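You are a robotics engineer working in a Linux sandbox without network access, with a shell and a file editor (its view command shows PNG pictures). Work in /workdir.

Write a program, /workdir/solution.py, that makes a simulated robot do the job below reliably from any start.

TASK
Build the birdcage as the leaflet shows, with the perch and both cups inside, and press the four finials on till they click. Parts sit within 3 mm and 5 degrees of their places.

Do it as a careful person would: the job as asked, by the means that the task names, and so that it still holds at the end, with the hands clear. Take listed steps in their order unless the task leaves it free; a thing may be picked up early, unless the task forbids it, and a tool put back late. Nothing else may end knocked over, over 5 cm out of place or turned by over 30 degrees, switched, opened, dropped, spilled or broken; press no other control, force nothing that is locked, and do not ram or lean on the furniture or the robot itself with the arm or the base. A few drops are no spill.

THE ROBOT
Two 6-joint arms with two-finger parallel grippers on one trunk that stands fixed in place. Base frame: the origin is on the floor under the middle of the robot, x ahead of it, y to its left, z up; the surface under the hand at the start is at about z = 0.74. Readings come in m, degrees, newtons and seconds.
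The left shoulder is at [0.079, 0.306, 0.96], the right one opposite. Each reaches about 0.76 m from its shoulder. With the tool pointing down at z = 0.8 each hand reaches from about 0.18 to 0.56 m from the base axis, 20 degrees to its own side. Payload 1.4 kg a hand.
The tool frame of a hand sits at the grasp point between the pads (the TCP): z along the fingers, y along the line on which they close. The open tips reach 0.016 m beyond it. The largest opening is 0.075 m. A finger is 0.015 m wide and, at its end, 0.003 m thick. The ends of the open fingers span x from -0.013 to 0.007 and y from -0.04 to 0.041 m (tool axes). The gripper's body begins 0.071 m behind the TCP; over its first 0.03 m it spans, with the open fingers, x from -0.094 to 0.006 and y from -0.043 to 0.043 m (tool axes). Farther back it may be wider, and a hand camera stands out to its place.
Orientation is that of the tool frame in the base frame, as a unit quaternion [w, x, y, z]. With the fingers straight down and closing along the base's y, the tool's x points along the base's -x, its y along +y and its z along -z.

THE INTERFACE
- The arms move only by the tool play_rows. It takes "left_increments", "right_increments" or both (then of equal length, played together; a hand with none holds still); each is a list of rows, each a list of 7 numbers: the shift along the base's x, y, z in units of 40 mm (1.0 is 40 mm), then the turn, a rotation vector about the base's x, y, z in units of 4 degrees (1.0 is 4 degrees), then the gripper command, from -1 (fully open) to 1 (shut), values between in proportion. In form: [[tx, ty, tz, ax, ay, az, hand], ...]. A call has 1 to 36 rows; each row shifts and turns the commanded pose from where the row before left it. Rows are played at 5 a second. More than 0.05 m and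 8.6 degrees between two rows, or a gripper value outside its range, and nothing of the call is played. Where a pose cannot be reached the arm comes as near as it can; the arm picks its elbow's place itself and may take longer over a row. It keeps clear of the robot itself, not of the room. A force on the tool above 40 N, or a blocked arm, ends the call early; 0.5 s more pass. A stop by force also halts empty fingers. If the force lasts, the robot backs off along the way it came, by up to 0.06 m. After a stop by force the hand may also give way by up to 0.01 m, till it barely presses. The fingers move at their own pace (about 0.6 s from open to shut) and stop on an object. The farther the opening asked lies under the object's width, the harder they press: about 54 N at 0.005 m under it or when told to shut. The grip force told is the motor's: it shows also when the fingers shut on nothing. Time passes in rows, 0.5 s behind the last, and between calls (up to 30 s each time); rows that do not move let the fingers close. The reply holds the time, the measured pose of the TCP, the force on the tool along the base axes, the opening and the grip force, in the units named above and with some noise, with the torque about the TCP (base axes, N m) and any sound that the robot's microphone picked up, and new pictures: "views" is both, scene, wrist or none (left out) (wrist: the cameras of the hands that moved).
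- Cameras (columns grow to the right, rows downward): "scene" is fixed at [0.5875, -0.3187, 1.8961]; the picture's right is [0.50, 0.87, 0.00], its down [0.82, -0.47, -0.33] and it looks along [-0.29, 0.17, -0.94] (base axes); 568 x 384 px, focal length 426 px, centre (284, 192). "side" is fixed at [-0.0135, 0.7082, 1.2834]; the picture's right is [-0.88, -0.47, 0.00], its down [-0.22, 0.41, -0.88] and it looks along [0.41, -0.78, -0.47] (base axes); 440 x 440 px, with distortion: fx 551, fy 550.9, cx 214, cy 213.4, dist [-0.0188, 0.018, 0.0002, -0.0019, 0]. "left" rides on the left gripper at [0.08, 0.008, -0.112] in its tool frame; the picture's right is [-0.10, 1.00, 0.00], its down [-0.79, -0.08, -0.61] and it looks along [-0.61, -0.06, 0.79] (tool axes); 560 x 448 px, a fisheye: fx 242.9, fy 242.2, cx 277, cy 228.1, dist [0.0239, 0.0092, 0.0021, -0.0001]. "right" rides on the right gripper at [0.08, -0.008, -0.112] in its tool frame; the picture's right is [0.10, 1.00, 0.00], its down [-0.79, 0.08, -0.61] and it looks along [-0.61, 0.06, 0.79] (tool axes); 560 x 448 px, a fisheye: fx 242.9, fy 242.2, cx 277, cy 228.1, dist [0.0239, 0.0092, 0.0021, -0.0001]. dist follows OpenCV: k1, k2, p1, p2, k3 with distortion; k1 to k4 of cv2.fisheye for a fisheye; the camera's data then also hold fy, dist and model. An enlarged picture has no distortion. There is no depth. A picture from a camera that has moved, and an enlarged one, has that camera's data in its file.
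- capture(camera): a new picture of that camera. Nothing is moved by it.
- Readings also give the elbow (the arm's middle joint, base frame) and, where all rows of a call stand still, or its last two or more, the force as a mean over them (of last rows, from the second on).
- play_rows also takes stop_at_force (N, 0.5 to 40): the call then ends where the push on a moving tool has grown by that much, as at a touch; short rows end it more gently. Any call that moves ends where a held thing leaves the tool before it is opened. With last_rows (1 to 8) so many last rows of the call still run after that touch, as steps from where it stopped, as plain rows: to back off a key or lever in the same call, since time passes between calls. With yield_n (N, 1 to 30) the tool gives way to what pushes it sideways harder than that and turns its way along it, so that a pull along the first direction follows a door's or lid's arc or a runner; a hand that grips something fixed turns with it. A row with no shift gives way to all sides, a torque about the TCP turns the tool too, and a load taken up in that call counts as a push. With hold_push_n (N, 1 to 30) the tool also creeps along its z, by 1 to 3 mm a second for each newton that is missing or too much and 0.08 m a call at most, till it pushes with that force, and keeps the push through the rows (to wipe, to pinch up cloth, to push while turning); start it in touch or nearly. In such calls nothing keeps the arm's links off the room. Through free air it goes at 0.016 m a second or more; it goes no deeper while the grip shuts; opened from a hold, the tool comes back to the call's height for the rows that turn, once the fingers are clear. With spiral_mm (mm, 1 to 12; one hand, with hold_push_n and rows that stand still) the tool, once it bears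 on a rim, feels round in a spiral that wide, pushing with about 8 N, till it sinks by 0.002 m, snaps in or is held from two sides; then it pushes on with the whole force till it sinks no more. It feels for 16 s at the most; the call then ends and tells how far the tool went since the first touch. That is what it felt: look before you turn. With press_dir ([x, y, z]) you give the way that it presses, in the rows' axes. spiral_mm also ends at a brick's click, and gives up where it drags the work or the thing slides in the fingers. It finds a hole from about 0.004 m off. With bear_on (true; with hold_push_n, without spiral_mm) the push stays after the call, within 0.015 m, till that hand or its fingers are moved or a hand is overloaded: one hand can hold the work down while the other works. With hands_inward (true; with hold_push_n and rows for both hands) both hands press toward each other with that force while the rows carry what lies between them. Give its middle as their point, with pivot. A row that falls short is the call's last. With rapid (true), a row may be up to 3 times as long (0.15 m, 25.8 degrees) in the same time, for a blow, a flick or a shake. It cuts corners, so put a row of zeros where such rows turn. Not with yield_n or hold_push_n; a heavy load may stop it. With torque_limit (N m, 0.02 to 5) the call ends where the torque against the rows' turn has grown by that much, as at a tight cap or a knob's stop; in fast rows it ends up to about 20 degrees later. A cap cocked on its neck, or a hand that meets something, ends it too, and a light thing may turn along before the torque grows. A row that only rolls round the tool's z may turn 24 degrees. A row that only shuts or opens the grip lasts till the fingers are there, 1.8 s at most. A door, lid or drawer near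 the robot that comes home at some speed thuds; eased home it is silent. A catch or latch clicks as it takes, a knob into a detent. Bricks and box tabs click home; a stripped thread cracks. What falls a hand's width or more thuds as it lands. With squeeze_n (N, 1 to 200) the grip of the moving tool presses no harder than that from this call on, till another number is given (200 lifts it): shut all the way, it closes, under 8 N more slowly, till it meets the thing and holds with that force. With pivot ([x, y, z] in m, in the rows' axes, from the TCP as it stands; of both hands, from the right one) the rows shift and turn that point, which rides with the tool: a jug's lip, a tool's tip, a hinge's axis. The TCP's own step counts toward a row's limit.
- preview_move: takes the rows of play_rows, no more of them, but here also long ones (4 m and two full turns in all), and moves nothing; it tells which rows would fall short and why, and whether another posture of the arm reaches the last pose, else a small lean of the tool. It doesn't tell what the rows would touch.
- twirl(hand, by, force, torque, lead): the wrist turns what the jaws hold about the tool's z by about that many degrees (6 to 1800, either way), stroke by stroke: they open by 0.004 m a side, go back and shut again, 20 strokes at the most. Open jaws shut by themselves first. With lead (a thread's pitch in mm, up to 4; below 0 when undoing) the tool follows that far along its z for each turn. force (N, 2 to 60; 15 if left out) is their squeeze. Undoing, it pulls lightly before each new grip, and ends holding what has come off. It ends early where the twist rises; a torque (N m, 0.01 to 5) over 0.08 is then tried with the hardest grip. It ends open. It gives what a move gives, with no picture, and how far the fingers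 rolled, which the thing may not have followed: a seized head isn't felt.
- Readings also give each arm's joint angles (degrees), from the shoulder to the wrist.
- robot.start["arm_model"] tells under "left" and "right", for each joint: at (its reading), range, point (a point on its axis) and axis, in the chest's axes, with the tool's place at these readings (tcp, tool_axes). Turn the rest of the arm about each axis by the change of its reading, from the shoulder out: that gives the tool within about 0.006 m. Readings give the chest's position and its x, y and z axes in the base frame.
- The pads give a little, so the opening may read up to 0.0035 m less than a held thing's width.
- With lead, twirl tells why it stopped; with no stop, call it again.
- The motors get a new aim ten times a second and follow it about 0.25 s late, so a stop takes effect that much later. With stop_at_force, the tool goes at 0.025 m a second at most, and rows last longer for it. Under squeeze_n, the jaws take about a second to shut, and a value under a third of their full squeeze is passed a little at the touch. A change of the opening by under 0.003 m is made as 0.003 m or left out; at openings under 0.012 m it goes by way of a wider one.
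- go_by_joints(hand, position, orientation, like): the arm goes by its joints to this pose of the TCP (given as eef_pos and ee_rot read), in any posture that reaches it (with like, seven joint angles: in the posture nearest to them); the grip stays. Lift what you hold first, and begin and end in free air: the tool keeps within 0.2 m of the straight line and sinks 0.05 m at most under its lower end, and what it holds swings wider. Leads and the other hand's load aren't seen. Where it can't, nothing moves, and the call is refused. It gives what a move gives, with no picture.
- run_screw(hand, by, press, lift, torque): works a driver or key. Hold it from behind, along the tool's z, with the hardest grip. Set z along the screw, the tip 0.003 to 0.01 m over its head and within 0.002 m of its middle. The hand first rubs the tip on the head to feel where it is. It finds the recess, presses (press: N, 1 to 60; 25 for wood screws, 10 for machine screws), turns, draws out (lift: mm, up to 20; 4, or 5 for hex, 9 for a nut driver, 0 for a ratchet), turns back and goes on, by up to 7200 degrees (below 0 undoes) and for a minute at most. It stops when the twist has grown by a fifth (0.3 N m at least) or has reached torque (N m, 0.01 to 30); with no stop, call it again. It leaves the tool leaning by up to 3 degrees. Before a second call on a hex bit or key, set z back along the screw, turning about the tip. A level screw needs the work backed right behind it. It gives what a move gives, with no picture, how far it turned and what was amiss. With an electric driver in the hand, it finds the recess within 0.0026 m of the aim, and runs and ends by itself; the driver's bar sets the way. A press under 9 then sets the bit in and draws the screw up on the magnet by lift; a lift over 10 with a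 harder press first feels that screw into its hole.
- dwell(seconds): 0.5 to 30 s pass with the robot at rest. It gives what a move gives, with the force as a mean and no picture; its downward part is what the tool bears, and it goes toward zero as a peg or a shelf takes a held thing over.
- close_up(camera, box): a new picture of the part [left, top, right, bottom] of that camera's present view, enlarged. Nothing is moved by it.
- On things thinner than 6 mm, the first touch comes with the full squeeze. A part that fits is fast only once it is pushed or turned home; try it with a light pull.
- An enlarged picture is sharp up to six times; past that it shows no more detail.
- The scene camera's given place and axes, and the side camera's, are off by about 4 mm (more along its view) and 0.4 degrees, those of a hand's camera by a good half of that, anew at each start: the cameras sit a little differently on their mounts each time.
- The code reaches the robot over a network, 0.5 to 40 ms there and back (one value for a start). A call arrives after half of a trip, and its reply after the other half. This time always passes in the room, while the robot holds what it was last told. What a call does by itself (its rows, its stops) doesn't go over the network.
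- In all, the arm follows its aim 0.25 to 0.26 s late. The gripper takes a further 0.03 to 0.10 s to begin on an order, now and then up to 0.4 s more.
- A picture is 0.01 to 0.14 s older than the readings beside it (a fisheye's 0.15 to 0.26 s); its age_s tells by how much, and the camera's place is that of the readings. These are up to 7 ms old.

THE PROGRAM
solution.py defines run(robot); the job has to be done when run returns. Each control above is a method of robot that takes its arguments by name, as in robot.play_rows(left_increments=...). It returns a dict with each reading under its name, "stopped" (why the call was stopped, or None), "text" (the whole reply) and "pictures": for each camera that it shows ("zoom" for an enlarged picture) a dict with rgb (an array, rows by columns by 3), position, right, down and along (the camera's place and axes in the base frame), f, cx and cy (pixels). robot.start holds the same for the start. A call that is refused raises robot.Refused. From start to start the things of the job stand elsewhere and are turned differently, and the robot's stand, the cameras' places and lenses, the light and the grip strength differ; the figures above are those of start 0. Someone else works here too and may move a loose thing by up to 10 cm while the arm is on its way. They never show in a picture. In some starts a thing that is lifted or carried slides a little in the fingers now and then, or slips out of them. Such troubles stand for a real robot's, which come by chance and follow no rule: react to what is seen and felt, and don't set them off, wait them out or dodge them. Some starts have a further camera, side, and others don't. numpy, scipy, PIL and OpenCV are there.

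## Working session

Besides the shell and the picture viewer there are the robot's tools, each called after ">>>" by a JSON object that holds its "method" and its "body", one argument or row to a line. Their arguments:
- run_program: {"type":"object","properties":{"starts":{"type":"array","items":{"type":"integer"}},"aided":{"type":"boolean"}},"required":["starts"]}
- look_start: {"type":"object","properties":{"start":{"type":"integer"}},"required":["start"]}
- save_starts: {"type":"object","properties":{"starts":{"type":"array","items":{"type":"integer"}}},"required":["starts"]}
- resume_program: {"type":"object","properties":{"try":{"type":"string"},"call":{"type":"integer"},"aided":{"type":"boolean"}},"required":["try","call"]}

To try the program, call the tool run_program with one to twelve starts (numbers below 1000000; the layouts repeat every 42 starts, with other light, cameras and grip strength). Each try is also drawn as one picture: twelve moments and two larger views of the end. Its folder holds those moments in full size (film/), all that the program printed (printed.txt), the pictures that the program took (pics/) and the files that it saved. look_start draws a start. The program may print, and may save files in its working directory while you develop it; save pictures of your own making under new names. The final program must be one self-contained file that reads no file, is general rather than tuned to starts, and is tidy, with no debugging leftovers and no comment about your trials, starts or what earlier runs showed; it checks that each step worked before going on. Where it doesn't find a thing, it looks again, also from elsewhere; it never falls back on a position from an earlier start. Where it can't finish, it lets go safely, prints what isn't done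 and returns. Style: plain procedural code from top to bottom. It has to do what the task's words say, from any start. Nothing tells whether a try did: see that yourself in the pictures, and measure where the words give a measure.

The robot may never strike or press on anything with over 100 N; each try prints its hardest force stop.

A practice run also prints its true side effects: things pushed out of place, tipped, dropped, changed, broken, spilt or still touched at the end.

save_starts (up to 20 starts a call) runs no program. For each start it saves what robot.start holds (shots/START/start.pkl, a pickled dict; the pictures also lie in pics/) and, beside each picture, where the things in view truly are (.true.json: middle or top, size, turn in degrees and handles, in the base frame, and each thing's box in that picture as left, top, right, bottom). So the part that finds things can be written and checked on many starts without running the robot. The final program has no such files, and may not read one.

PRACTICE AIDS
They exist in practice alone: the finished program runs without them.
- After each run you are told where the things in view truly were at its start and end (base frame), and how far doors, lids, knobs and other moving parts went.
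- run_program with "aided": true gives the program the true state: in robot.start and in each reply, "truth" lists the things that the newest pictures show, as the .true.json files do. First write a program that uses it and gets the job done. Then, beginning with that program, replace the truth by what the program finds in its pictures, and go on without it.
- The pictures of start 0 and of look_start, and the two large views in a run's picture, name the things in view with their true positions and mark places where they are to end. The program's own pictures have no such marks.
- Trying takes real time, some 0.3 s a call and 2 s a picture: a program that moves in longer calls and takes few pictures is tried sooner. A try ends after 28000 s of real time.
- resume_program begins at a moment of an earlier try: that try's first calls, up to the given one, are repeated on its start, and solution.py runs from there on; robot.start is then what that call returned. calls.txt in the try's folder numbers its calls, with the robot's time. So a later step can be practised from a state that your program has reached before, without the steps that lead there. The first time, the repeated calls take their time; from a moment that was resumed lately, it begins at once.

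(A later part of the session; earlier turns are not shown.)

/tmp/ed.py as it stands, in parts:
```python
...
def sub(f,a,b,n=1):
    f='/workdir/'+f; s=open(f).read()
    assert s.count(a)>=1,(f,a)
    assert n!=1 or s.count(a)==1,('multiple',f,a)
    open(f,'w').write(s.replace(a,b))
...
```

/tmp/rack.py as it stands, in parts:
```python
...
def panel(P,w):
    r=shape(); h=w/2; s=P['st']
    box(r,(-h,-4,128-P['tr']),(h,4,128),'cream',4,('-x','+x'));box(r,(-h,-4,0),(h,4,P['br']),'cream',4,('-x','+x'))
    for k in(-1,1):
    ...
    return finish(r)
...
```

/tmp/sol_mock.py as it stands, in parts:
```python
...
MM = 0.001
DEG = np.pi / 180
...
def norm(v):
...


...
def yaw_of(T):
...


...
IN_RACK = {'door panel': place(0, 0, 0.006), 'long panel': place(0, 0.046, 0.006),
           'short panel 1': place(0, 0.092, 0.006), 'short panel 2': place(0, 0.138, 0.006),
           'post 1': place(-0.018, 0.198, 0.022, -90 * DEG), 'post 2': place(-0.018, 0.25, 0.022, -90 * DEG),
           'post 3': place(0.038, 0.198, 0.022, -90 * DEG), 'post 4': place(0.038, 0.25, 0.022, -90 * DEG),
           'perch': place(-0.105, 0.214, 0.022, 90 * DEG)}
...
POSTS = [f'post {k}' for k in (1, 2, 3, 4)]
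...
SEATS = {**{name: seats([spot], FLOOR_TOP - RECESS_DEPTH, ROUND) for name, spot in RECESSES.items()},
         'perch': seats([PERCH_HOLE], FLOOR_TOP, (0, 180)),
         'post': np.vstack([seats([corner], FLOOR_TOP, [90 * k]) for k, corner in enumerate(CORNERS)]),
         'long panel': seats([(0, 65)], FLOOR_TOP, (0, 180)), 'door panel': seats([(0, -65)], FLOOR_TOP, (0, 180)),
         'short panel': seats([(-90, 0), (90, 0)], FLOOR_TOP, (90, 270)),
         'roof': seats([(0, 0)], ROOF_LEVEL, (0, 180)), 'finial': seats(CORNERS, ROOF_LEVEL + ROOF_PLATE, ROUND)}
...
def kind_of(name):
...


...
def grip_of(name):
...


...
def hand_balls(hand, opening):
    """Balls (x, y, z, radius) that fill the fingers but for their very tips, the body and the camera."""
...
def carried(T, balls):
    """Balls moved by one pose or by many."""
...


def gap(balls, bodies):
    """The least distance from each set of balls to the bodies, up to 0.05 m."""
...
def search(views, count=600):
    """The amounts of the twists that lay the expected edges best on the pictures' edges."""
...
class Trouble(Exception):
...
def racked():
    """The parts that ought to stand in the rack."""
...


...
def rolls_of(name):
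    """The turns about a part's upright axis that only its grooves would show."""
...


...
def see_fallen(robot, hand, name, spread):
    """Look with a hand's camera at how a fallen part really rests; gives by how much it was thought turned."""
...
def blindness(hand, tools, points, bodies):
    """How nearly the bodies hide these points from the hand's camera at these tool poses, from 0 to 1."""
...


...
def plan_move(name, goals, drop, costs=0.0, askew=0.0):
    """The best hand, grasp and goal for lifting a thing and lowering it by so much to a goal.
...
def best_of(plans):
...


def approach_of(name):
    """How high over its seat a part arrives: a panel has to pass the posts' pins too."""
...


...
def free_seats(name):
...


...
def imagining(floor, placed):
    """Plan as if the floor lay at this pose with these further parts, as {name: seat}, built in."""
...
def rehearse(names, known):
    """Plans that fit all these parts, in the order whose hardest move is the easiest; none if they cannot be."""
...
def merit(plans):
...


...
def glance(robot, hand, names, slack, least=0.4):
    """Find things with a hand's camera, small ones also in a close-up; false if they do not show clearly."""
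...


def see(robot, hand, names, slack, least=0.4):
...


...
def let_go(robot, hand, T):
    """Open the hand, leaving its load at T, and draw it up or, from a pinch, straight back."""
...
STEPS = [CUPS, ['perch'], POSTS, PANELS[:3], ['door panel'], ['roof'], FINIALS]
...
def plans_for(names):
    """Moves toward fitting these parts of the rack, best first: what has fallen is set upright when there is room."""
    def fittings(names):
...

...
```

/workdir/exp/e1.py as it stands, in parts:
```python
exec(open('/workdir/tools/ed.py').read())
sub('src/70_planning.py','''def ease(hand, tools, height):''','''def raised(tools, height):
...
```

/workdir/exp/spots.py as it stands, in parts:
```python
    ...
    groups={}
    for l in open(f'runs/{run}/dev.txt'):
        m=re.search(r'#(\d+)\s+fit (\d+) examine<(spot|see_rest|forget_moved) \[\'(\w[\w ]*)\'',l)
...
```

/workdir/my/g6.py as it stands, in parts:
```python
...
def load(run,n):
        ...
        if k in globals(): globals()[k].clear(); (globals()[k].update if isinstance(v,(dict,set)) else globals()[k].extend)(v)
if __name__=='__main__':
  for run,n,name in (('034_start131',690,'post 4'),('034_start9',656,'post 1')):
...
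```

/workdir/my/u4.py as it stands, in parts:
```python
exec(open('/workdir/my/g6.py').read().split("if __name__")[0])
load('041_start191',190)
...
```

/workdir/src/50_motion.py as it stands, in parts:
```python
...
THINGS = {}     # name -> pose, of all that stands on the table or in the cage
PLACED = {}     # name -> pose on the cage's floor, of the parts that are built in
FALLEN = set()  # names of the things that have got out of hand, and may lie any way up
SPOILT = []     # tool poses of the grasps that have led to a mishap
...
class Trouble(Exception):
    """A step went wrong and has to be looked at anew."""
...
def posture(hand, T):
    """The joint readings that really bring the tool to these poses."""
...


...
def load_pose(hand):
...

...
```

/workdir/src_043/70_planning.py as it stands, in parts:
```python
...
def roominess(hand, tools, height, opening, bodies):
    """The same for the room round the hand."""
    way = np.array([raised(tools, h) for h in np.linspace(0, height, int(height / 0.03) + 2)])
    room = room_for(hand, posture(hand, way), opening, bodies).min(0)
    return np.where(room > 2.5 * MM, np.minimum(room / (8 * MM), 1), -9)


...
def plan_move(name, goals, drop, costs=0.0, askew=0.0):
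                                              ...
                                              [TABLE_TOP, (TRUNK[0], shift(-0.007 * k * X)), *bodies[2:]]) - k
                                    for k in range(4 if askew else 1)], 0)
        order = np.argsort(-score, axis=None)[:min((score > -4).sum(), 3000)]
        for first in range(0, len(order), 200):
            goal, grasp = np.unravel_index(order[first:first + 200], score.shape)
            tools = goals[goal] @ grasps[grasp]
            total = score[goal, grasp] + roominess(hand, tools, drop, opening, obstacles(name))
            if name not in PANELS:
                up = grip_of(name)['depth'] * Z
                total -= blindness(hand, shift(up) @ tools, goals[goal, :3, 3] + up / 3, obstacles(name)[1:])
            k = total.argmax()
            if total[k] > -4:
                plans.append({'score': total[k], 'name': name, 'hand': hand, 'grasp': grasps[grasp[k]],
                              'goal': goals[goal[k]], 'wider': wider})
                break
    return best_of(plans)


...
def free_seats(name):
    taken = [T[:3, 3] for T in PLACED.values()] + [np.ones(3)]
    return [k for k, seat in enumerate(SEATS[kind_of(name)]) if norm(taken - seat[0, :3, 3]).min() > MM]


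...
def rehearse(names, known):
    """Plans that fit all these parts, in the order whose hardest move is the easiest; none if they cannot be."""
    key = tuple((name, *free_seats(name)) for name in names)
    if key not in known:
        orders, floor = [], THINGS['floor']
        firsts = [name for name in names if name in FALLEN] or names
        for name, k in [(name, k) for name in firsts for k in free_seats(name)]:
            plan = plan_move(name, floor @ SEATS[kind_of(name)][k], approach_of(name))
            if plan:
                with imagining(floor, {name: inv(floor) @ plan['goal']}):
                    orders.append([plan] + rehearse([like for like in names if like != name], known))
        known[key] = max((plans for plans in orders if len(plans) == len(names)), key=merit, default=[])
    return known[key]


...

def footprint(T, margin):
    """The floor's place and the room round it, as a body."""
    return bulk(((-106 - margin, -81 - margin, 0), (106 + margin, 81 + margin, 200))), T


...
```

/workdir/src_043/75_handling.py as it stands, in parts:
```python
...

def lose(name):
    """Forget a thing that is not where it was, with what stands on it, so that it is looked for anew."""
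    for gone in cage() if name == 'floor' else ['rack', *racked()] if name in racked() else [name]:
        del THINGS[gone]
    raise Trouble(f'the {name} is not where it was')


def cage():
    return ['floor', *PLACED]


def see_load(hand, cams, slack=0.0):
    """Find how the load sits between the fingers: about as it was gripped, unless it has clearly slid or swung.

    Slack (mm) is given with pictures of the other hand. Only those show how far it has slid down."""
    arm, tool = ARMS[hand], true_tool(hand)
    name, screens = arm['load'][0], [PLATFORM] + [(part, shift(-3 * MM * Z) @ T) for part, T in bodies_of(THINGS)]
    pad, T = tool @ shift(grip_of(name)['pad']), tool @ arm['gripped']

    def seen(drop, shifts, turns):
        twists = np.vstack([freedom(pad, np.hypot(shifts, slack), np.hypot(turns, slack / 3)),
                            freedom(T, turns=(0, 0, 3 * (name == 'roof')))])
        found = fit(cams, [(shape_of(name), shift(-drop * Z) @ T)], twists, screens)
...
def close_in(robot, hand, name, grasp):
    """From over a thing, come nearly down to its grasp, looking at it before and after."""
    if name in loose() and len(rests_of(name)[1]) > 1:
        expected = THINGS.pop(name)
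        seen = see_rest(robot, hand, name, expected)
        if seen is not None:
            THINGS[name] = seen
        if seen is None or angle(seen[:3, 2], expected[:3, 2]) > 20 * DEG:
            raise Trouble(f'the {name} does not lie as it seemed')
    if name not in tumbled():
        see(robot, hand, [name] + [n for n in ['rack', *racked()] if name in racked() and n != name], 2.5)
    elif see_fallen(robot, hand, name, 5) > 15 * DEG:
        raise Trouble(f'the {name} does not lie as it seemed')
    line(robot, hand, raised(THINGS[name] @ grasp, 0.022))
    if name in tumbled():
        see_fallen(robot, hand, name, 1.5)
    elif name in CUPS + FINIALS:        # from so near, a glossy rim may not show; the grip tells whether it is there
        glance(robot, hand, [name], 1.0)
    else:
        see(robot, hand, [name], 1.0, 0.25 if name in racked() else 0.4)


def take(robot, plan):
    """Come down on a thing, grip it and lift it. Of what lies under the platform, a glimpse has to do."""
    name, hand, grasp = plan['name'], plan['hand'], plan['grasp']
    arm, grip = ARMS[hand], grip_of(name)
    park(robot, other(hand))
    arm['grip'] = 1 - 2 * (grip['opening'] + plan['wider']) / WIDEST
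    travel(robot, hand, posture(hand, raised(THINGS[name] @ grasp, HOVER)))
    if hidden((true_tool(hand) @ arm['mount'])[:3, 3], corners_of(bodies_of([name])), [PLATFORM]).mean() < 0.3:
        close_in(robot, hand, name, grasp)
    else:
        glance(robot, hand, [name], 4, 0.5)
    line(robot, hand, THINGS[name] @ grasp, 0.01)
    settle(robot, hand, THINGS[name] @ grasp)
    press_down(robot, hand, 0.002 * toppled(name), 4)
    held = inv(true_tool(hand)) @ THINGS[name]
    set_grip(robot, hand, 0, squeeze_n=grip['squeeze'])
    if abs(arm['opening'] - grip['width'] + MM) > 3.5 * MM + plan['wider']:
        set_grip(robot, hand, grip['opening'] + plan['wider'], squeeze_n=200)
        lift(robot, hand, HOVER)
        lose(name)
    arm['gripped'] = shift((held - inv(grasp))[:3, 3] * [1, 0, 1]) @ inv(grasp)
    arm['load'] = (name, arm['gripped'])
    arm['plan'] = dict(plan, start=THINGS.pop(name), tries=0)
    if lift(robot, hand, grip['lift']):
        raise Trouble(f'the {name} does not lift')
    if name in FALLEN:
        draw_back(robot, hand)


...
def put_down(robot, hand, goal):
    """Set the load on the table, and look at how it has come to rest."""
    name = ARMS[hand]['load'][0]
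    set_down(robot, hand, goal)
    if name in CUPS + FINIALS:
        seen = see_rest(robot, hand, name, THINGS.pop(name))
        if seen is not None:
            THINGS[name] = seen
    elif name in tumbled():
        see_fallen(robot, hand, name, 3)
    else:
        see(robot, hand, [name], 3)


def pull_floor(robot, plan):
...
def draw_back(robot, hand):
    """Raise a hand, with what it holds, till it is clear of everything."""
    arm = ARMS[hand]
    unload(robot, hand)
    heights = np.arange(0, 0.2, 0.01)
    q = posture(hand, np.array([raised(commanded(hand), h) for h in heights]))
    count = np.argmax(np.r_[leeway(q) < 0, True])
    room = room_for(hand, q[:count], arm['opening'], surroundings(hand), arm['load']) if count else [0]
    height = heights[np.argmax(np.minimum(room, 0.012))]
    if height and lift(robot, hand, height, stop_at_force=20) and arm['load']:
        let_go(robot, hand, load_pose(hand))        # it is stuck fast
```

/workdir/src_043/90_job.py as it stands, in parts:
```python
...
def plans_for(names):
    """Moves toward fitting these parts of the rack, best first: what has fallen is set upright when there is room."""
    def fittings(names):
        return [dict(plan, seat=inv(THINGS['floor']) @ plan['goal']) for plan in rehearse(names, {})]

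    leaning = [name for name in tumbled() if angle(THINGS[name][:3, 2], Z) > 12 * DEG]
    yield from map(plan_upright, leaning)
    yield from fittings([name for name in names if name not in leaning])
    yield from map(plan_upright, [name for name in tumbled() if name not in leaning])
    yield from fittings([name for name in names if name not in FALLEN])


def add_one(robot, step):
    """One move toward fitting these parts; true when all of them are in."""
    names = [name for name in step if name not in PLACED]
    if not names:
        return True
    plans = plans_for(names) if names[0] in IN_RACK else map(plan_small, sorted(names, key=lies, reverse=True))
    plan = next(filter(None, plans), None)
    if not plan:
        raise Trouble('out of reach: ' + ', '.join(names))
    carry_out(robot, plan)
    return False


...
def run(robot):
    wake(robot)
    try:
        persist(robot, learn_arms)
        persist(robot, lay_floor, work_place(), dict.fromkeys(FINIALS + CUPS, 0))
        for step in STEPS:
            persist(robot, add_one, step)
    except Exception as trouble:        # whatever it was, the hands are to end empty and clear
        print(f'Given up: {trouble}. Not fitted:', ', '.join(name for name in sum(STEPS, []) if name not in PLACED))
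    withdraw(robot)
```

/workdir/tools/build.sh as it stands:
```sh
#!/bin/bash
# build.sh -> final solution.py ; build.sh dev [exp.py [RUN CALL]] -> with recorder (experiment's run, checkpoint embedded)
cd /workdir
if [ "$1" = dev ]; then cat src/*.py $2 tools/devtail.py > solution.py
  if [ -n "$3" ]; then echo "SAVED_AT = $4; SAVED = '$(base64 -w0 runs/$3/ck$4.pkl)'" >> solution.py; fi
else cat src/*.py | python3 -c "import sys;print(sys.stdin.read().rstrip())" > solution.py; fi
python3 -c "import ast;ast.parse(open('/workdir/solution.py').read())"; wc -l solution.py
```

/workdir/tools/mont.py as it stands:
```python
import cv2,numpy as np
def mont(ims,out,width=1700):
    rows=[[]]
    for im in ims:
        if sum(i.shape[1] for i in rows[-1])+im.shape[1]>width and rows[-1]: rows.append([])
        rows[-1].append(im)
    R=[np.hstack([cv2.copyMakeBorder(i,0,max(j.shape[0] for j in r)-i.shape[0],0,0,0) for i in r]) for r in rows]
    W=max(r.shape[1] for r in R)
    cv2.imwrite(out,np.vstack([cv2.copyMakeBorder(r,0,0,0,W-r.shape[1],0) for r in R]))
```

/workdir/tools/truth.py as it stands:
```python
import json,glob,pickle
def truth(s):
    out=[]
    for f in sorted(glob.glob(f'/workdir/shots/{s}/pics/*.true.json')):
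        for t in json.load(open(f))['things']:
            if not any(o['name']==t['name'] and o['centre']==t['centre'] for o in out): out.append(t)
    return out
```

View /workdir/my/a.png

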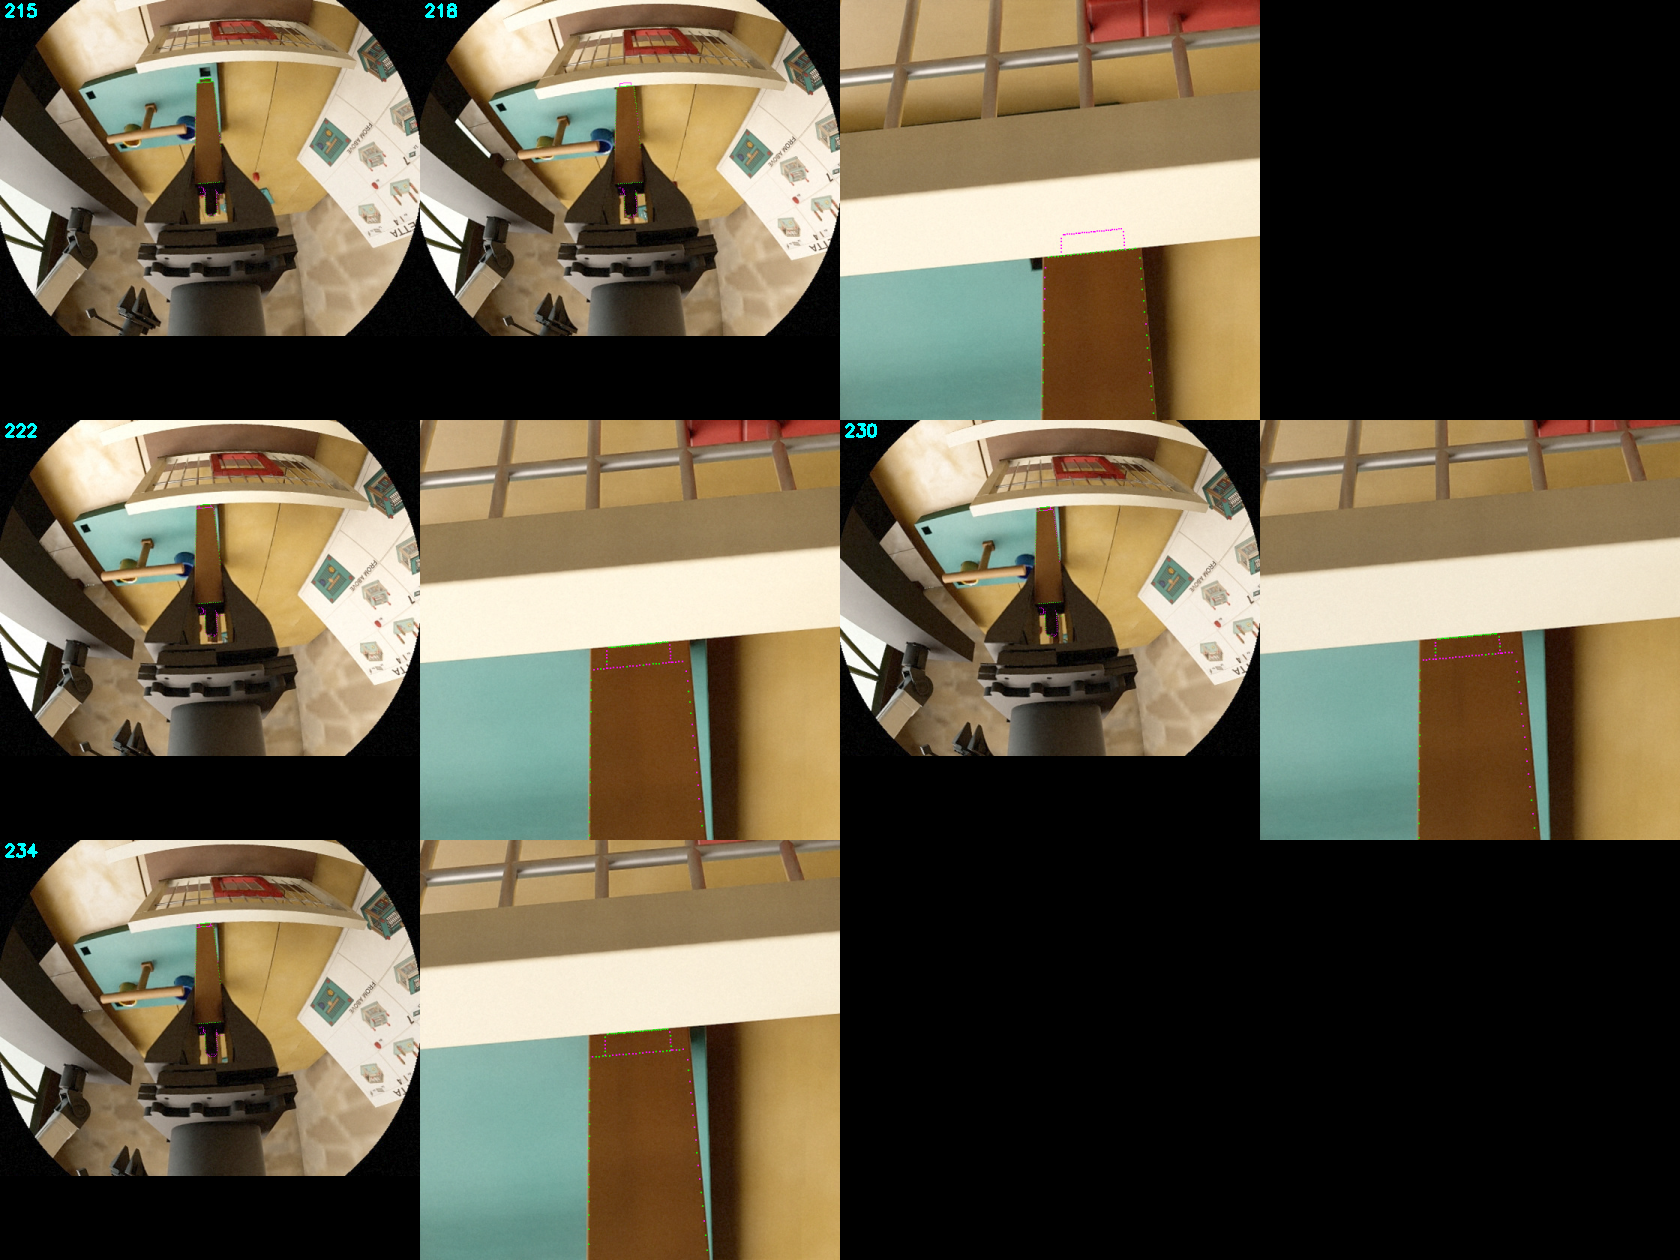

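```bash
cd /workdir && cat > my/x3.py <<'EOF'
import glob,re,json
rack={}
for s in range(42):
    t=json.load(open(glob.glob(f'shots/{s}/pics/*scene.true.json')[0]))
    t=t if isinstance(t,list) else t.get('things',t)
    d=[x for x in t if 'door' in json.dumps(x)[:80]][0]
    rack[s]=tuple(round(v,3) for v in d['middle'][:2])
from collections import defaultdict
by=defaultdict(list)
for s,r in rack.items(): by[r].append(s)
rows=defaultdict(list)
for f in sorted(glob.glob('runs/0[2-4]*/dev.txt')):
    run,st=re.search(r'(\d+)_start(\d+)',f).groups()
    if int(run)<24 or int(run) in (31,32,33,34,35): continue
    t=open(f).read()
    w=re.search(r'WORK \[(.*?)\]/(\S+)',t)
    ps=re.findall(r'#(\d+) TAKE (post \d|\w+ panel(?: \d)?) (\w)\w+ (\S+)',t)
    if not w or len(ps)<4: continue
    rows[rack[int(st)%42]].append(f"{st}:[{','.join(w[1].replace('.','').split()[:2])}/{w[2]}] "+' '.join(f"{float(a[3]):.1f}({int(b[0])-int(a[0])})" for a,b in zip(ps[:4],ps[1:]))+' pan %.1f'%min([float(p[3]) for p in ps if 'panel' in p[1]]+[9]))
for r in sorted(by,key=lambda r:r[::-1]):
    print(r,by[r])
    for l in rows[r][-4:]: print('    ',l)
EOF
python3 my/x3.py; cat tools/mock.py | head -90; cat tools/dev.py | head -12
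```

```text
"""Kinematic stand-in for the robot: runs solution.py's logic with perfect vision. usage: mock.py [-v] starts..."""
import sys,os,pickle,time,json
sys.path.insert(0,'/workdir/tools')
from truth import truth
verbose='-v' in sys.argv
os.makedirs('/tmp/mock%d'%os.getpid(),exist_ok=True); os.chdir('/tmp/mock%d'%os.getpid())
exec(compile(open('/tmp/sol_mock.py' if os.environ.get('OMP_NUM_THREADS') else '/workdir/solution.py').read(),'solution.py','exec'))
WID={'floor':.063,'roof':.026,'perch':.013,'post':.02,'finial':.018,'seed cup':.036,'water cup':.036}
class Mock:
    class Refused(Exception): pass
    def __init__(s,n):
        s.start=pickle.load(open(f'/workdir/shots/{n}/start.pkl','rb')); s.T={h:reading(s.start,h) for h in SIDE}; s.o={h:.075 for h in SIDE}; s.clock=0; s.pics=0; s.held={h:None for h in SIDE}
        s.m={h:inv(s.T[h])@camera(s.start['pictures'][h])['T'] for h in SIDE}
    def rep(s):
        r={'stopped':None,'text':'','clock':s.clock,'pictures':{}}
        for h,T in s.T.items(): r.update({h+'_eef_pos':T[:3,3],h+'_ee_rot':np.roll(Rotation.from_matrix(T[:3,:3]).as_quat(),1),h+'_opening':s.o[h],h+'_force':[0,0,0],h+'_torque':[0,0,0],h+'_gripper_force':0})
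        return r
    def play_rows(s,**k):
        for h in SIDE:
            R=k.get(h+'_increments')
            if R is None: continue
            assert 0<len(R)<=36; s.clock+=.2*len(R)+.5
            for r in np.array(R):
                assert norm(r[:3])*.04<=.05 and norm(r[3:6])*4<=8.6 and abs(r[6])<=1,r
                s.T[h]=shift(r[:3]*.04)@about(s.T[h][:3,3],r[3:6]*4*DEG)@s.T[h]
                assert leeway(joints(h,s.T[h]))>-1e-3,('limit',h,joints(h,s.T[h])/DEG)
                o=(1-r[6])/2*.075
                if s.held[h] and o>s.held[h]: s.held[h]=None
                if o<.001 and not s.held[h]:
                    c=[(gap(np.r_[apply(s.T[h],[0,0,.006]),0][None,None],bodies_of([n]))[0],n) for n in THINGS if n not in('rack','leaflet')]
                    d,n=min(c)
                    if d<.004: s.held[h]=WID.get(kind_of(n),.008)
                s.o[h]=s.held[h] or o
        r=s.rep()
        if any(ARMS[h]['load'] and 'finial' in ARMS[h]['load'][0] for h in SIDE) and s.T[h][2,3]>.89: r['text']='snap'
        return r
    def pic(s,c):
        s.pics+=1; p=dict(s.start['pictures'][c])
        if c in SIDE: T=s.T[c]@s.m[c]; p.update(position=T[:3,3],right=T[:3,0],down=T[:3,1],along=T[:3,2])
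        return p
    def capture(s,camera): return {'pictures':{camera:s.pic(camera)}}
    def close_up(s,camera,box): return {'pictures':{'zoom':s.pic(camera)}}
    def dwell(s,seconds): s.clock+=seconds; return s.rep()
def fit(cams,bodies,twists,others=(),wide=True):
    return {'move':np.eye(4),'share':.9,'count':100,'twist':np.zeros(6),'unsure':twists*.2}
def lay(n):
    t=truth(n); W={}; g=lambda nm:[place(*x['centre'][:2],TABLE,x['yaw']*DEG) for x in t if x['name']==nm]
    W['floor']=g('cage floor')[0]; W['roof']=g('cage roof')[0]; W['rack']=g('door panel')[0]; W['leaflet']=W['rack']@place(.19,-.14,0)
    for c in('seed cup','water cup'):
        if g(c): W[c]=g(c)[0]
    F=[T@lying('finial') for T in g('finial')]
    for nm,T in zip(FINIALS,F): W[nm]=T
    r=np.random.default_rng(n)
    for nm in FINIALS+['seed cup','water cup']:
        while nm not in W:
            T=place(r.uniform(.22,.6),r.uniform(-.4,.1),TABLE,r.uniform(0,7))
            if gap(np.r_[T[:3,3]+.01*Z,0][None,None],[(shape_of(k),v) for k,v in W.items()])[0]>.04: W[nm]=T@lying('finial') if 'fin' in nm else T
    return W
def spot(robot,source,cam,names):
    for nm in names:
        if nm not in THINGS and nm in WORLD: enter(nm,WORLD[nm])
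def examine(robot,source,cam,guess,variants,favour=0): return .9,0,guess
def see_rest(robot,hand,name,T):
    g=place(*apply(T,grip_of(name)['point'])[:2],TABLE,yaw_of(T))
    return g if T[2,2]>.7 else T
LAST=[0]
_log('pull_floor',lambda r,p:WORLD.__setitem__('floor',shift(p['way']*.85)@THINGS['floor']))
_log('let_go',lambda r,h,T:LAST.__setitem__(0,T))
def checkpoint(label=''): pass
_pd=press_down
def press_down(robot,hand,depth,force):   # fake contact
    fr=sys._getframe(1); L=fr.f_locals
    if fr.f_code.co_name=='touch_rim': depth=height_over(hand,L['pose'],L['point'])
    if fr.f_code.co_name=='set_down': depth=load_pose(hand)[2,3]-L['goal'][2,3]
    if fr.f_code.co_name=='slide_home': depth=height_over(hand,L['seat'])
    _pd(robot,hand,depth,force)
LOW=[]
_log('take',lambda r,p:LOW.append('%s:%.1f'%(p['name'],p['score'])) if p['score']<(2.6 if 'fin' not in p['name'] else 1) else 0)
NT=[0]
_log('take',lambda r,p:NT.__setitem__(0,NT[0]+1))
_log('work_place',None,lambda T:LOW.append(_short(T)))
_say=say
def say(*a):
    if verbose: print(*a)
for n in [int(a) for a in sys.argv[1:] if a[0]!='-']:
    WORLD=lay(n); m=Mock(n); DEV['calls']=0; print('start',n,end=': '); LOW.clear(); run(m); print('takes',NT[0],*LOW); sys.stdout.flush()
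import glob,sys,pickle,time,json,os
sys.path.insert(0,'/workdir/tools')
for f in sorted(glob.glob('/workdir/src/*.py')): exec(compile(open(f).read(),f,'exec'))
from mont import mont
from truth import truth
np.set_printoptions(precision=4,suppress=True,linewidth=200)
def draw(cam,bodies,others=(),scale=1,im=None,col=(255,0,255),meas=False):
    if im is None: im=cv2.resize(cam['rgb'][...,::-1].copy(),None,fx=scale,fy=scale,interpolation=cv2.INTER_CUBIC)
    e=expected_edges(cam,list(bodies),list(others)+cam.get('screens',[]),np.eye(6))
    if not len(e['pixels']): return im
    o,c=measure(cam,e,2)
    for p,oo,cc in zip(e['pixels'],o,c):Traceback (most recent call last):
  File "/workdir/my/x3.py", line 7, in <module>
    rack[s]=tuple(round(v,3) for v in d['middle'][:2])
                                      ~^^^^^^^^^^
KeyError: 'middle'
```

```bash
cd /workdir && python3 - <<'EOF'
s=open('my/x3.py').read()
a=s.index("    t=json.load"); b=s.index("from collections")
s=s[:a]+"    rack[s]=tuple(round(float(v),3) for v in [x for x in truth(s) if x['name']=='door panel'][0]['centre'][:2])\n"+s[b:]
open('my/x3.py','w').write("import sys; sys.path.insert(0,'/workdir/tools')\nfrom truth import truth\n"+s)
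EOF
python3 my/x3.py
```

```text
(0.405, 0.021) [9, 41]
     125:[320,-100/0] 4.0(31) 3.0(41) 3.9(34) 3.1(36) pan 3.3
(0.455, 0.021) [4, 14]
     182:[320,-100/180] 2.7(41) 1.7(51) 3.1(42) 3.7(38) pan 2.9
     172:[320,-100/0] 2.5(44) 4.0(40) 3.3(44) 3.1(42) pan 3.1
     214:[320,-100/0] 0.9(47) 3.2(279) 3.6(19) 3.3(19) pan 9.0
     224:[320,-100/180] 2.0(97) 2.9(46) 4.0(43) 2.9(37) pan 2.9
(0.505, 0.021) [3]
     129:[300,80/90] 3.7(40) 3.7(41) 4.0(42) 4.0(44) pan 3.4
(0.405, 0.071) [0, 13, 24, 33, 37]
     117:[320,-40/0] 3.8(31) 3.6(36) 4.0(33) 4.0(40) pan 3.4
     121:[320,-60/0] 3.5(32) 3.5(46) 3.9(38) 4.0(34) pan 3.2
     126:[320,-40/0] 3.7(37) 3.5(53) 3.9(37) 4.0(36) pan 3.4
     150:[320,-60/180] 3.6(39) 3.3(42) 4.0(40) 4.0(44) pan 3.3
(0.455, 0.071) [5, 8, 19]
     103:[320,-40/0] 3.2(35) 2.9(53) 3.8(39) 4.0(39) pan 2.0
     131:[320,-60/0] 3.1(37) 3.1(41) 4.0(16) 2.8(12) pan 9.0
(0.505, 0.071) [28, 30, 34, 35]
     112:[300,100/90] 3.8(37) 3.8(34) 4.0(33) 4.0(38) pan 3.5
     114:[300,80/-90] 3.8(33) 3.8(37) 4.0(35) 3.8(37) pan 3.5
     118:[300,60/-90] 3.5(32) 3.6(37) 4.0(41) 3.8(41) pan 3.2
     119:[300,80/-90] 3.5(33) 3.5(39) 4.0(35) 3.5(40) pan 3.2
(0.405, 0.121) [1, 7, 11, 16, 23]
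     133:[320,-0/0] 4.0(37) 3.9(39) 4.0(40) 4.0(39) pan 3.4
     149:[340,-40/75] 3.8(38) 3.6(48) 3.8(42) 4.0(43) pan 2.5
     142:[320,-0/0] 3.9(40) 3.9(47) 4.0(44) 4.0(44) pan 3.5
     191:[320,-20/0] 3.7(51) 3.6(42) 4.0(42) 4.0(39) pan 3.3
(0.505, 0.121) [18, 40]
     124:[320,80/90] 3.7(34) 3.7(34) 4.0(36) 4.0(39) pan 3.2
(0.405, 0.171) [10, 26, 31, 36]
     94:[320,40/0] 4.0(42) 4.0(44) 3.7(39) 4.0(47) pan 3.4
     152:[320,40/180] 3.9(43) 3.7(43) 4.0(44) 4.0(48) pan 3.2
     157:[320,40/180] 3.8(38) 4.0(47) 3.9(45) 4.0(44) pan 2.7
     162:[320,-0/0] 3.6(41) 3.8(47) 4.0(42) 4.0(50) pan 3.2
(0.455, 0.171) [29, 38]
     113:[320,40/180] 3.8(38) 3.8(36) 4.0(36) 4.0(39) pan 3.5
     122:[320,20/0] 3.6(32) 3.9(36) 4.0(39) 3.8(41) pan 3.3
(0.505, 0.171) [2, 12, 17, 20, 25, 27, 39]
     128:[300,100/-90] 3.5(38) 3.7(36) 3.4(46) 3.9(36) pan 3.2
     138:[320,20/180] 3.6(42) 3.9(42) 3.7(45) 4.0(46) pan 3.4
     143:[300,80/90] 3.7(40) 3.9(48) 3.9(47) 4.0(39) pan 3.2
     153:[300,100/-90] 3.5(44) 3.7(20) 2.9(21) 4.0(42) pan 3.2
(0.405, 0.221) [6, 21]
     132:[360,80/-165] 3.4(41) 3.9(45) 4.0(39) 4.0(44) pan 3.3
(0.455, 0.221) [22, 32]
     106:[320,60/90] 3.3(39) 3.9(35) 4.0(57) 4.0(36) pan 3.2
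     116:[320,80/90] 3.5(38) 4.0(37) 3.8(37) 4.0(42) pan 3.4
(0.505, 0.221) [15]
     99:[300,80/-90] 3.7(33) 4.0(33) 4.0(34) 3.9(34) pan 3.5
```

```bash
cd /workdir && cat tools/ed.py && python3 - <<'EOF'
exec(open('/workdir/tools/ed.py').read())
import glob
def rep(a,b):
    fs=[f for f in glob.glob('/workdir/src/*.py') if a in open(f).read()]
    assert len(fs)==1 and open(fs[0]).read().count(a)==1,(a,fs)
    s=open(fs[0]).read().replace(a,b); open(fs[0],'w').write(s)
# room for the camera
rep('''    """The same for the room round the hand."""
''','''    """The same for the room round the hand; its camera, which stands far out, should have more to the things."""
''')
rep('''    return np.where(room > 2.5 * MM, np.minimum(room / (8 * MM), 1), -9)
''','''    cramped = np.maximum(0.012 - gap(carried(tools, hand_balls(hand, opening)[-3:]), bodies[2:]), 0)
    return np.where(room > 2.5 * MM, (np.minimum(room, 8 * MM) - cramped) / (8 * MM), -9)
''')
rep('''                up = grip_of(name)['depth'] * Z
                total -= blindness(''','''                up, weight = grip_of(name)['depth'] * Z, 3 if name in IN_RACK else 1
                total -= weight * blindness(''')
# relay
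rep('''    taken = [T[:3, 3] for T in PLACED.values()] + [np.ones(3)]
    return [k for k, seat in enumerate(SEATS[kind_of(name)]) if norm(taken - seat[0, :3, 3]).min() > MM]
''','''    taken = [T[:3, 3] for part, T in PLACED.items() if part != name] + [np.ones(3)]
    return [k for k, seat in enumerate(SEATS[kind_of(name)]) if norm(taken - seat[0, :3, 3]).min() > MM]


def fitted(name):
    """Whether a part is built in, and turned as it should be."""
    return name in PLACED and np.isclose(SEATS[kind_of(name)], PLACED[name], atol=MM).all((2, 3)).any()
''')
rep('''    key = tuple((name, *free_seats(name)) for name in names)
''','''    key = tuple((name, round(yaw_of(THINGS[name]), 1), *free_seats(name)) for name in names)
''')
rep('''if name in FALLEN] or names''','''if name in [*FALLEN, *PLACED]] or names''')
rep('''def footprint(T, margin):''','''def plan_relay(names, least):
    """Stand a post in a free hole, turned wrongly, if with a second grasp the posts reach at least this merit."""
    floor, known, plans = THINGS['floor'], {}, []
    for name in names:
        for stand in np.vstack(SEATS['post'][free_seats(name)] @ rolls_of(name)[1:]):
            plan = plan_move(name, [floor @ stand], approach_of(name))
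            if plan and merit([plan]) > least:
                with imagining(floor, {name: stand}):
                    rest = rehearse(names, known)
                plans.append(dict(plan, seat=stand, score=merit(rest and [plan, *rest])))
    return best_of(plan for plan in plans if plan['score'] > least)


def footprint(T, margin):''')
rep('''    yield from fittings([name for name in names if name not in leaning])
''','''    plans = fittings([name for name in names if name not in leaning])
    yield plan_relay([name for name in names if name in POSTS and name not in leaning], merit(plans) + 0.7)
    yield from plans
''')
rep('''    names = [name for name in step if name not in PLACED]
''','''    names = [name for name in step if not fitted(name)]
''')
rep('''sum(STEPS, []) if name not in PLACED))''','''sum(STEPS, []) if not fitted(name)))''')
# looking at things with their company
rep('''def lose(name):
    """Forget a thing that is not where it was, with what stands on it, so that it is looked for anew."""
    for gone in cage() if name == 'floor' else ['rack', *racked()] if name in racked() else [name]:
        del THINGS[gone]
    raise Trouble(f'the {name} is not where it was')


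def cage():
    return ['floor', *PLACED]
''','''def cage():
    return ['floor', *PLACED]


def company(name):
    """A thing and all that is joined to it, in the cage or in the rack."""
    return next((group for group in (cage(), ['rack', *racked()]) if name in group), [name])


def lose(name):
    """Forget a thing that is not where it was, with its company, so that it is looked for anew."""
    for gone in company(name):
        del THINGS[gone]
    raise Trouble(f'the {name} is not where it was')
''')
rep('''        see(robot, hand, [name] + [n for n in ['rack', *racked()] if name in racked() and n != name], 2.5)
''','''        see(robot, hand, company(name), 2.5)
''')
rep('''    else:
        see(robot, hand, [name], 1.0, 0.25 if name in racked() else 0.4)
''','''    else:                               # a post alone shows too little of how it is turned
        see(robot, hand, company(name) if name in POSTS else [name], 1.0, 0.25 if name in IN_RACK else 0.4)
''')
rep('''    arm['plan'] = dict(plan, start=THINGS.pop(name), tries=0)
''','''    arm['plan'] = dict(plan, start=THINGS.pop(name), tries=0)
    if name in PLACED:
        del PLACED[name]
        FALLEN.add(name)
''')
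rep('''        see_fallen(robot, hand, name, 3)
    else:
        see(robot, hand, [name], 3)
''','''        see_fallen(robot, hand, name, 3)
    elif not glance(robot, hand, [name], 3):
        FALLEN.add(name)
        lose(name)
''')
rep('''        let_go(robot, hand, load_pose(hand))        # it is stuck fast
''','''        FALLEN.add(arm['load'][0])      # it is stuck fast
        let_go(robot, hand, load_pose(hand))
''')
rep('''names of the things that have got out of hand, and may lie any way up''','''names of the things that have got out of hand or out of place, and may lie any way up''')
EOF
cat >> tools/ed.py <<'EOF'
import glob
def rep(a,b):
    fs=[f for f in glob.glob('/workdir/src/*.py') if a in open(f).read()]
    assert len(fs)==1 and open(fs[0]).read().count(a)==1,(a,fs)
    s=open(fs[0]).read().replace(a,b); open(fs[0],'w').write(s)
EOF
tools/build.sh && python3 tools/lint.py
cat > my/x4.py <<'EOF'
import glob,re,sys
exec(open('/workdir/my/g6.py').read().split("if __name__")[0])
def sh(p):
    h=p['hand']; return '%s %s %.1f %s>%s'%(p['name'][-6:],h[0],p['score'],(posture(h,THINGS[p['name']]@p['grasp'])/DEG).round().astype(int),(posture(h,p['goal']@p['grasp'])/DEG).round().astype(int))
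for run in sys.argv[1:]:
    t=open(f'runs/{run}/dev.txt').read()
    n=int(re.search(r'#(\d+) CHECKPOINT post 1',t)[1]); load(run,n); t0=time.time()
    print(run,'was',re.findall(r'TAKE post \d \w+ (\S+)',t)[:4],'direct now',[round(float(p['score']),1) for p in rehearse(POSTS,{})],end=' -> ')
    out=[]
    while not all(map(fitted,POSTS)):
        p=next(filter(None,plans_for([x for x in POSTS if not fitted(x)])),None)
        if not p: print('NONE'); break
        out.append(sh(p)); PLACED[p['name']]=p['seat']; THINGS[p['name']]=p['goal']
    print(len(out),'moves, %.0fs'%(time.time()-t0))
    if len(out)>4: print('    '+'\n    '.join(re.sub(' +',' ',o) for o in out))
EOF
(OMP_NUM_THREADS=1 python3 my/x4.py 048_start172 048_start214 048_start224 029_start182 > /tmp/a.txt 2>&1 &  OMP_NUM_THREADS=1 python3 my/x4.py 028_start125 024_start103 030_start131 041_start150 043_start153 030_start132 024_start106 > /tmp/b.txt 2>&1; wait); cat /tmp/a.txt /tmp/b.txt
```

```text
import sys
def sub(f,a,b,n=1):
    f='/workdir/'+f; s=open(f).read()
    assert s.count(a)>=1,(f,a)
    assert n!=1 or s.count(a)==1,('multiple',f,a)
    open(f,'w').write(s.replace(a,b))
def func(f,name,new):
    """replace top-level function name by new text"""
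    import re
    f='/workdir/'+f; s=open(f).read()
    m=re.search(r'^def %s\(.*?(?=^\S|\Z)'%name,s[:],re.S|re.M); a=m.start()
    m2=re.compile(r'^(?=\S)',re.M).search(s,a+1); b=m2.start() if m2 else len(s)
    open(f,'w').write(s[:a]+(new.strip('\n')+'\n\n\n' if new.strip() else '')+s[b:])
2385 solution.py
unused top: ['run']
grip_of shadows {'lift'}
triple blanks 0 ends 'd(name)))\n    withdraw(robot)\n'
048_start172 was ['2.47', '3.99', '3.30', '3.07'] direct now [2.5, 4.0, 3.3, 3.1] -> 5 moves, 39s
    post 2 l 2.5 [ -16 35 87 70 37 -106]>[-48 53 57 38 -26 38]
    post 3 l 4.0 [-11 36 81 48 2 -7]>[-64 24 99 50 12 -59]
    post 4 l 3.3 [ -7 41 73 68 19 -93]>[-45 44 68 54 13 -40]
    post 1 l 4.3 [-10 27 95 54 -20 84]>[-69 44 68 49 -8 23]
    post 1 r 4.0 [ 38 -8 136 43 -5 39]>[ 42 -8 136 44 8 -46]
048_start214 was ['0.90', '3.20', '3.57', '3.31'] direct now [0.9, 4.0, 3.2, 2.4] -> 6 moves, 67s
    post 3 l 2.8 [-11 36 82 48 2 -7]>[-63 25 98 44 -8 30]
    post 4 l 3.9 [-4 26 99 30 1 0]>[-47 44 68 50 17 -41]
    post 3 r 4.0 [ 56 12 116 43 7 -32]>[18 25 98 46 -2 19]
    post 4 r 4.0 [36 35 83 48 -8 35]>[ 34 -11 139 43 14 -54]
    post 2 l 3.5 [-10 29 93 63 24 -97]>[-47 44 68 50 17 -41]
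    post 1 l 4.0 [-12 28 93 48 1 -8]>[-61 29 91 55 8 -58]
048_start224 was ['1.97', '2.91', '3.99', '2.87'] direct now [2.0, 4.0, 2.9, 2.9] -> 6 moves, 63s
    post 3 l 3.3 [-11 38 79 51 2 -9]>[-61 22 102 44 -8 28]
    post 3 r 4.0 [ 58 14 113 45 6 -32]>[21 27 95 49 -3 20]
    post 2 l 3.4 [ -9 32 89 66 24 -98]>[-45 42 72 50 17 -42]
    post 1 l 4.2 [-11 30 92 58 -16 80]>[-62 25 98 52 13 -61]
    post 1 r 4.0 [ 55 14 113 47 -8 54]>[ 36 -6 135 43 -6 35]
    post 4 l 4.0 [-4 37 81 50 1 -2]>[-62 25 98 52 13 -61]
029_start182 was ['2.69', '1.71', '3.08', '3.67'] direct now [2.7, 1.4, 4.0, 3.1] -> 6 moves, 60s
    post 3 l 3.1 [-11 38 79 51 2 -8]>[-61 23 101 45 -8 29]
    post 1 l 3.8 [-13 18 110 29 4 -10]>[-45 42 72 50 17 -41]
    post 1 r 4.0 [37 37 80 52 -9 37]>[ 37 -9 138 43 12 -52]
    post 3 r 4.0 [ 58 14 113 45 6 -31]>[20 27 96 49 -3 21]
    post 2 l 3.4 [ -9 31 91 65 24 -98]>[-45 42 72 50 17 -41]
    post 4 l 4.0 [-4 37 81 50 0 -2]>[-62 25 98 52 12 -60]
028_start125 was ['4.00', '2.95', '3.90', '3.07'] direct now [4.0, 3.0, 3.9, 3.2] -> 5 moves, 49s
    post 1 l 4.0 [-17 16 110 48 -8 76]>[-68 24 99 45 -2 25]
    post 4 l 3.0 [ -17 34 89 68 40 -108]>[-51 49 64 31 -22 35]
    post 3 l 4.3 [-11 26 97 52 -18 82]>[-73 42 70 46 -4 19]
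    post 3 r 4.0 [ 41 -13 139 43 -7 41]>[ 45 -13 140 44 7 -45]
    post 2 l 3.9 [ -8 15 111 52 16 -94]>[-48 43 67 56 12 -43]
024_start103 was ['3.25', '2.85', '3.83', '3.96'] direct now [3.0, 2.8, 0.8, 3.9] -> 5 moves, 48s
    post 3 l 3.4 [-4 36 84 47 1 -3]>[-63 35 84 49 -10 27]
    post 3 r 4.0 [ 52 0 128 40 6 -40]>[29 29 91 47 -6 26]
    post 1 l 3.0 [ -4 32 88 65 -15 87]>[-64 41 72 66 13 -62]
    post 2 l 3.5 [ 0 32 88 65 20 -88]>[-38 40 75 54 12 -34]
    post 4 l 3.9 [ 2 40 76 55 -1 4]>[-55 17 110 50 12 -52]
030_start131 was ['3.15', '3.09', '4.00', '2.75'] direct now [3.3, 3.1, 4.0, 3.3] -> 5 moves, 47s
    post 1 l 3.3 [ -4 28 94 58 -14 84]>[-67 43 68 64 14 -68]
    post 2 l 3.1 [ -7 32 91 64 35 -100]>[-45 51 60 45 -24 38]
    post 3 l 4.0 [-5 36 82 49 2 -6]>[-58 17 108 48 13 -59]
    post 4 l 4.4 [ 2 31 91 41 0 0]>[-40 39 77 51 13 -40]
    post 4 r 4.0 [ 39 40 74 52 17 -46]>[ 43 40 75 50 -12 45]
041_start150 was ['3.57', '3.29', '3.99', '4.00'] direct now [3.7, 3.3, 4.0, 4.0] -> 5 moves, 54s
    post 1 l 3.7 [ -5 16 111 51 -14 81]>[-68 42 70 61 14 -73]
    post 3 l 4.4 [ -5 23 102 40 2 -9]>[-59 14 112 39 -7 25]
    post 3 r 4.0 [ 60 22 103 48 5 -30]>[26 32 87 53 -5 25]
    post 2 l 4.0 [ 3 16 111 51 16 -91]>[-40 40 74 53 10 -44]
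    post 4 l 4.0 [ 3 27 95 47 0 -1]>[-58 18 107 48 9 -63]
043_start153 was ['3.51', '3.68', '2.92', '3.99'] direct now [3.5, 3.7, 4.0, 3.9] -> 4 moves, 25s
030_start132 was ['3.38', '3.91', '3.99', '4.00'] direct now [3.4, 3.9, 4.0, 4.0] -> 4 moves, 26s
024_start106 was ['3.34', '3.88', '3.96', '3.96'] direct now [3.3, 3.9, 4.0, 4.0] -> 4 moves, 23s
```

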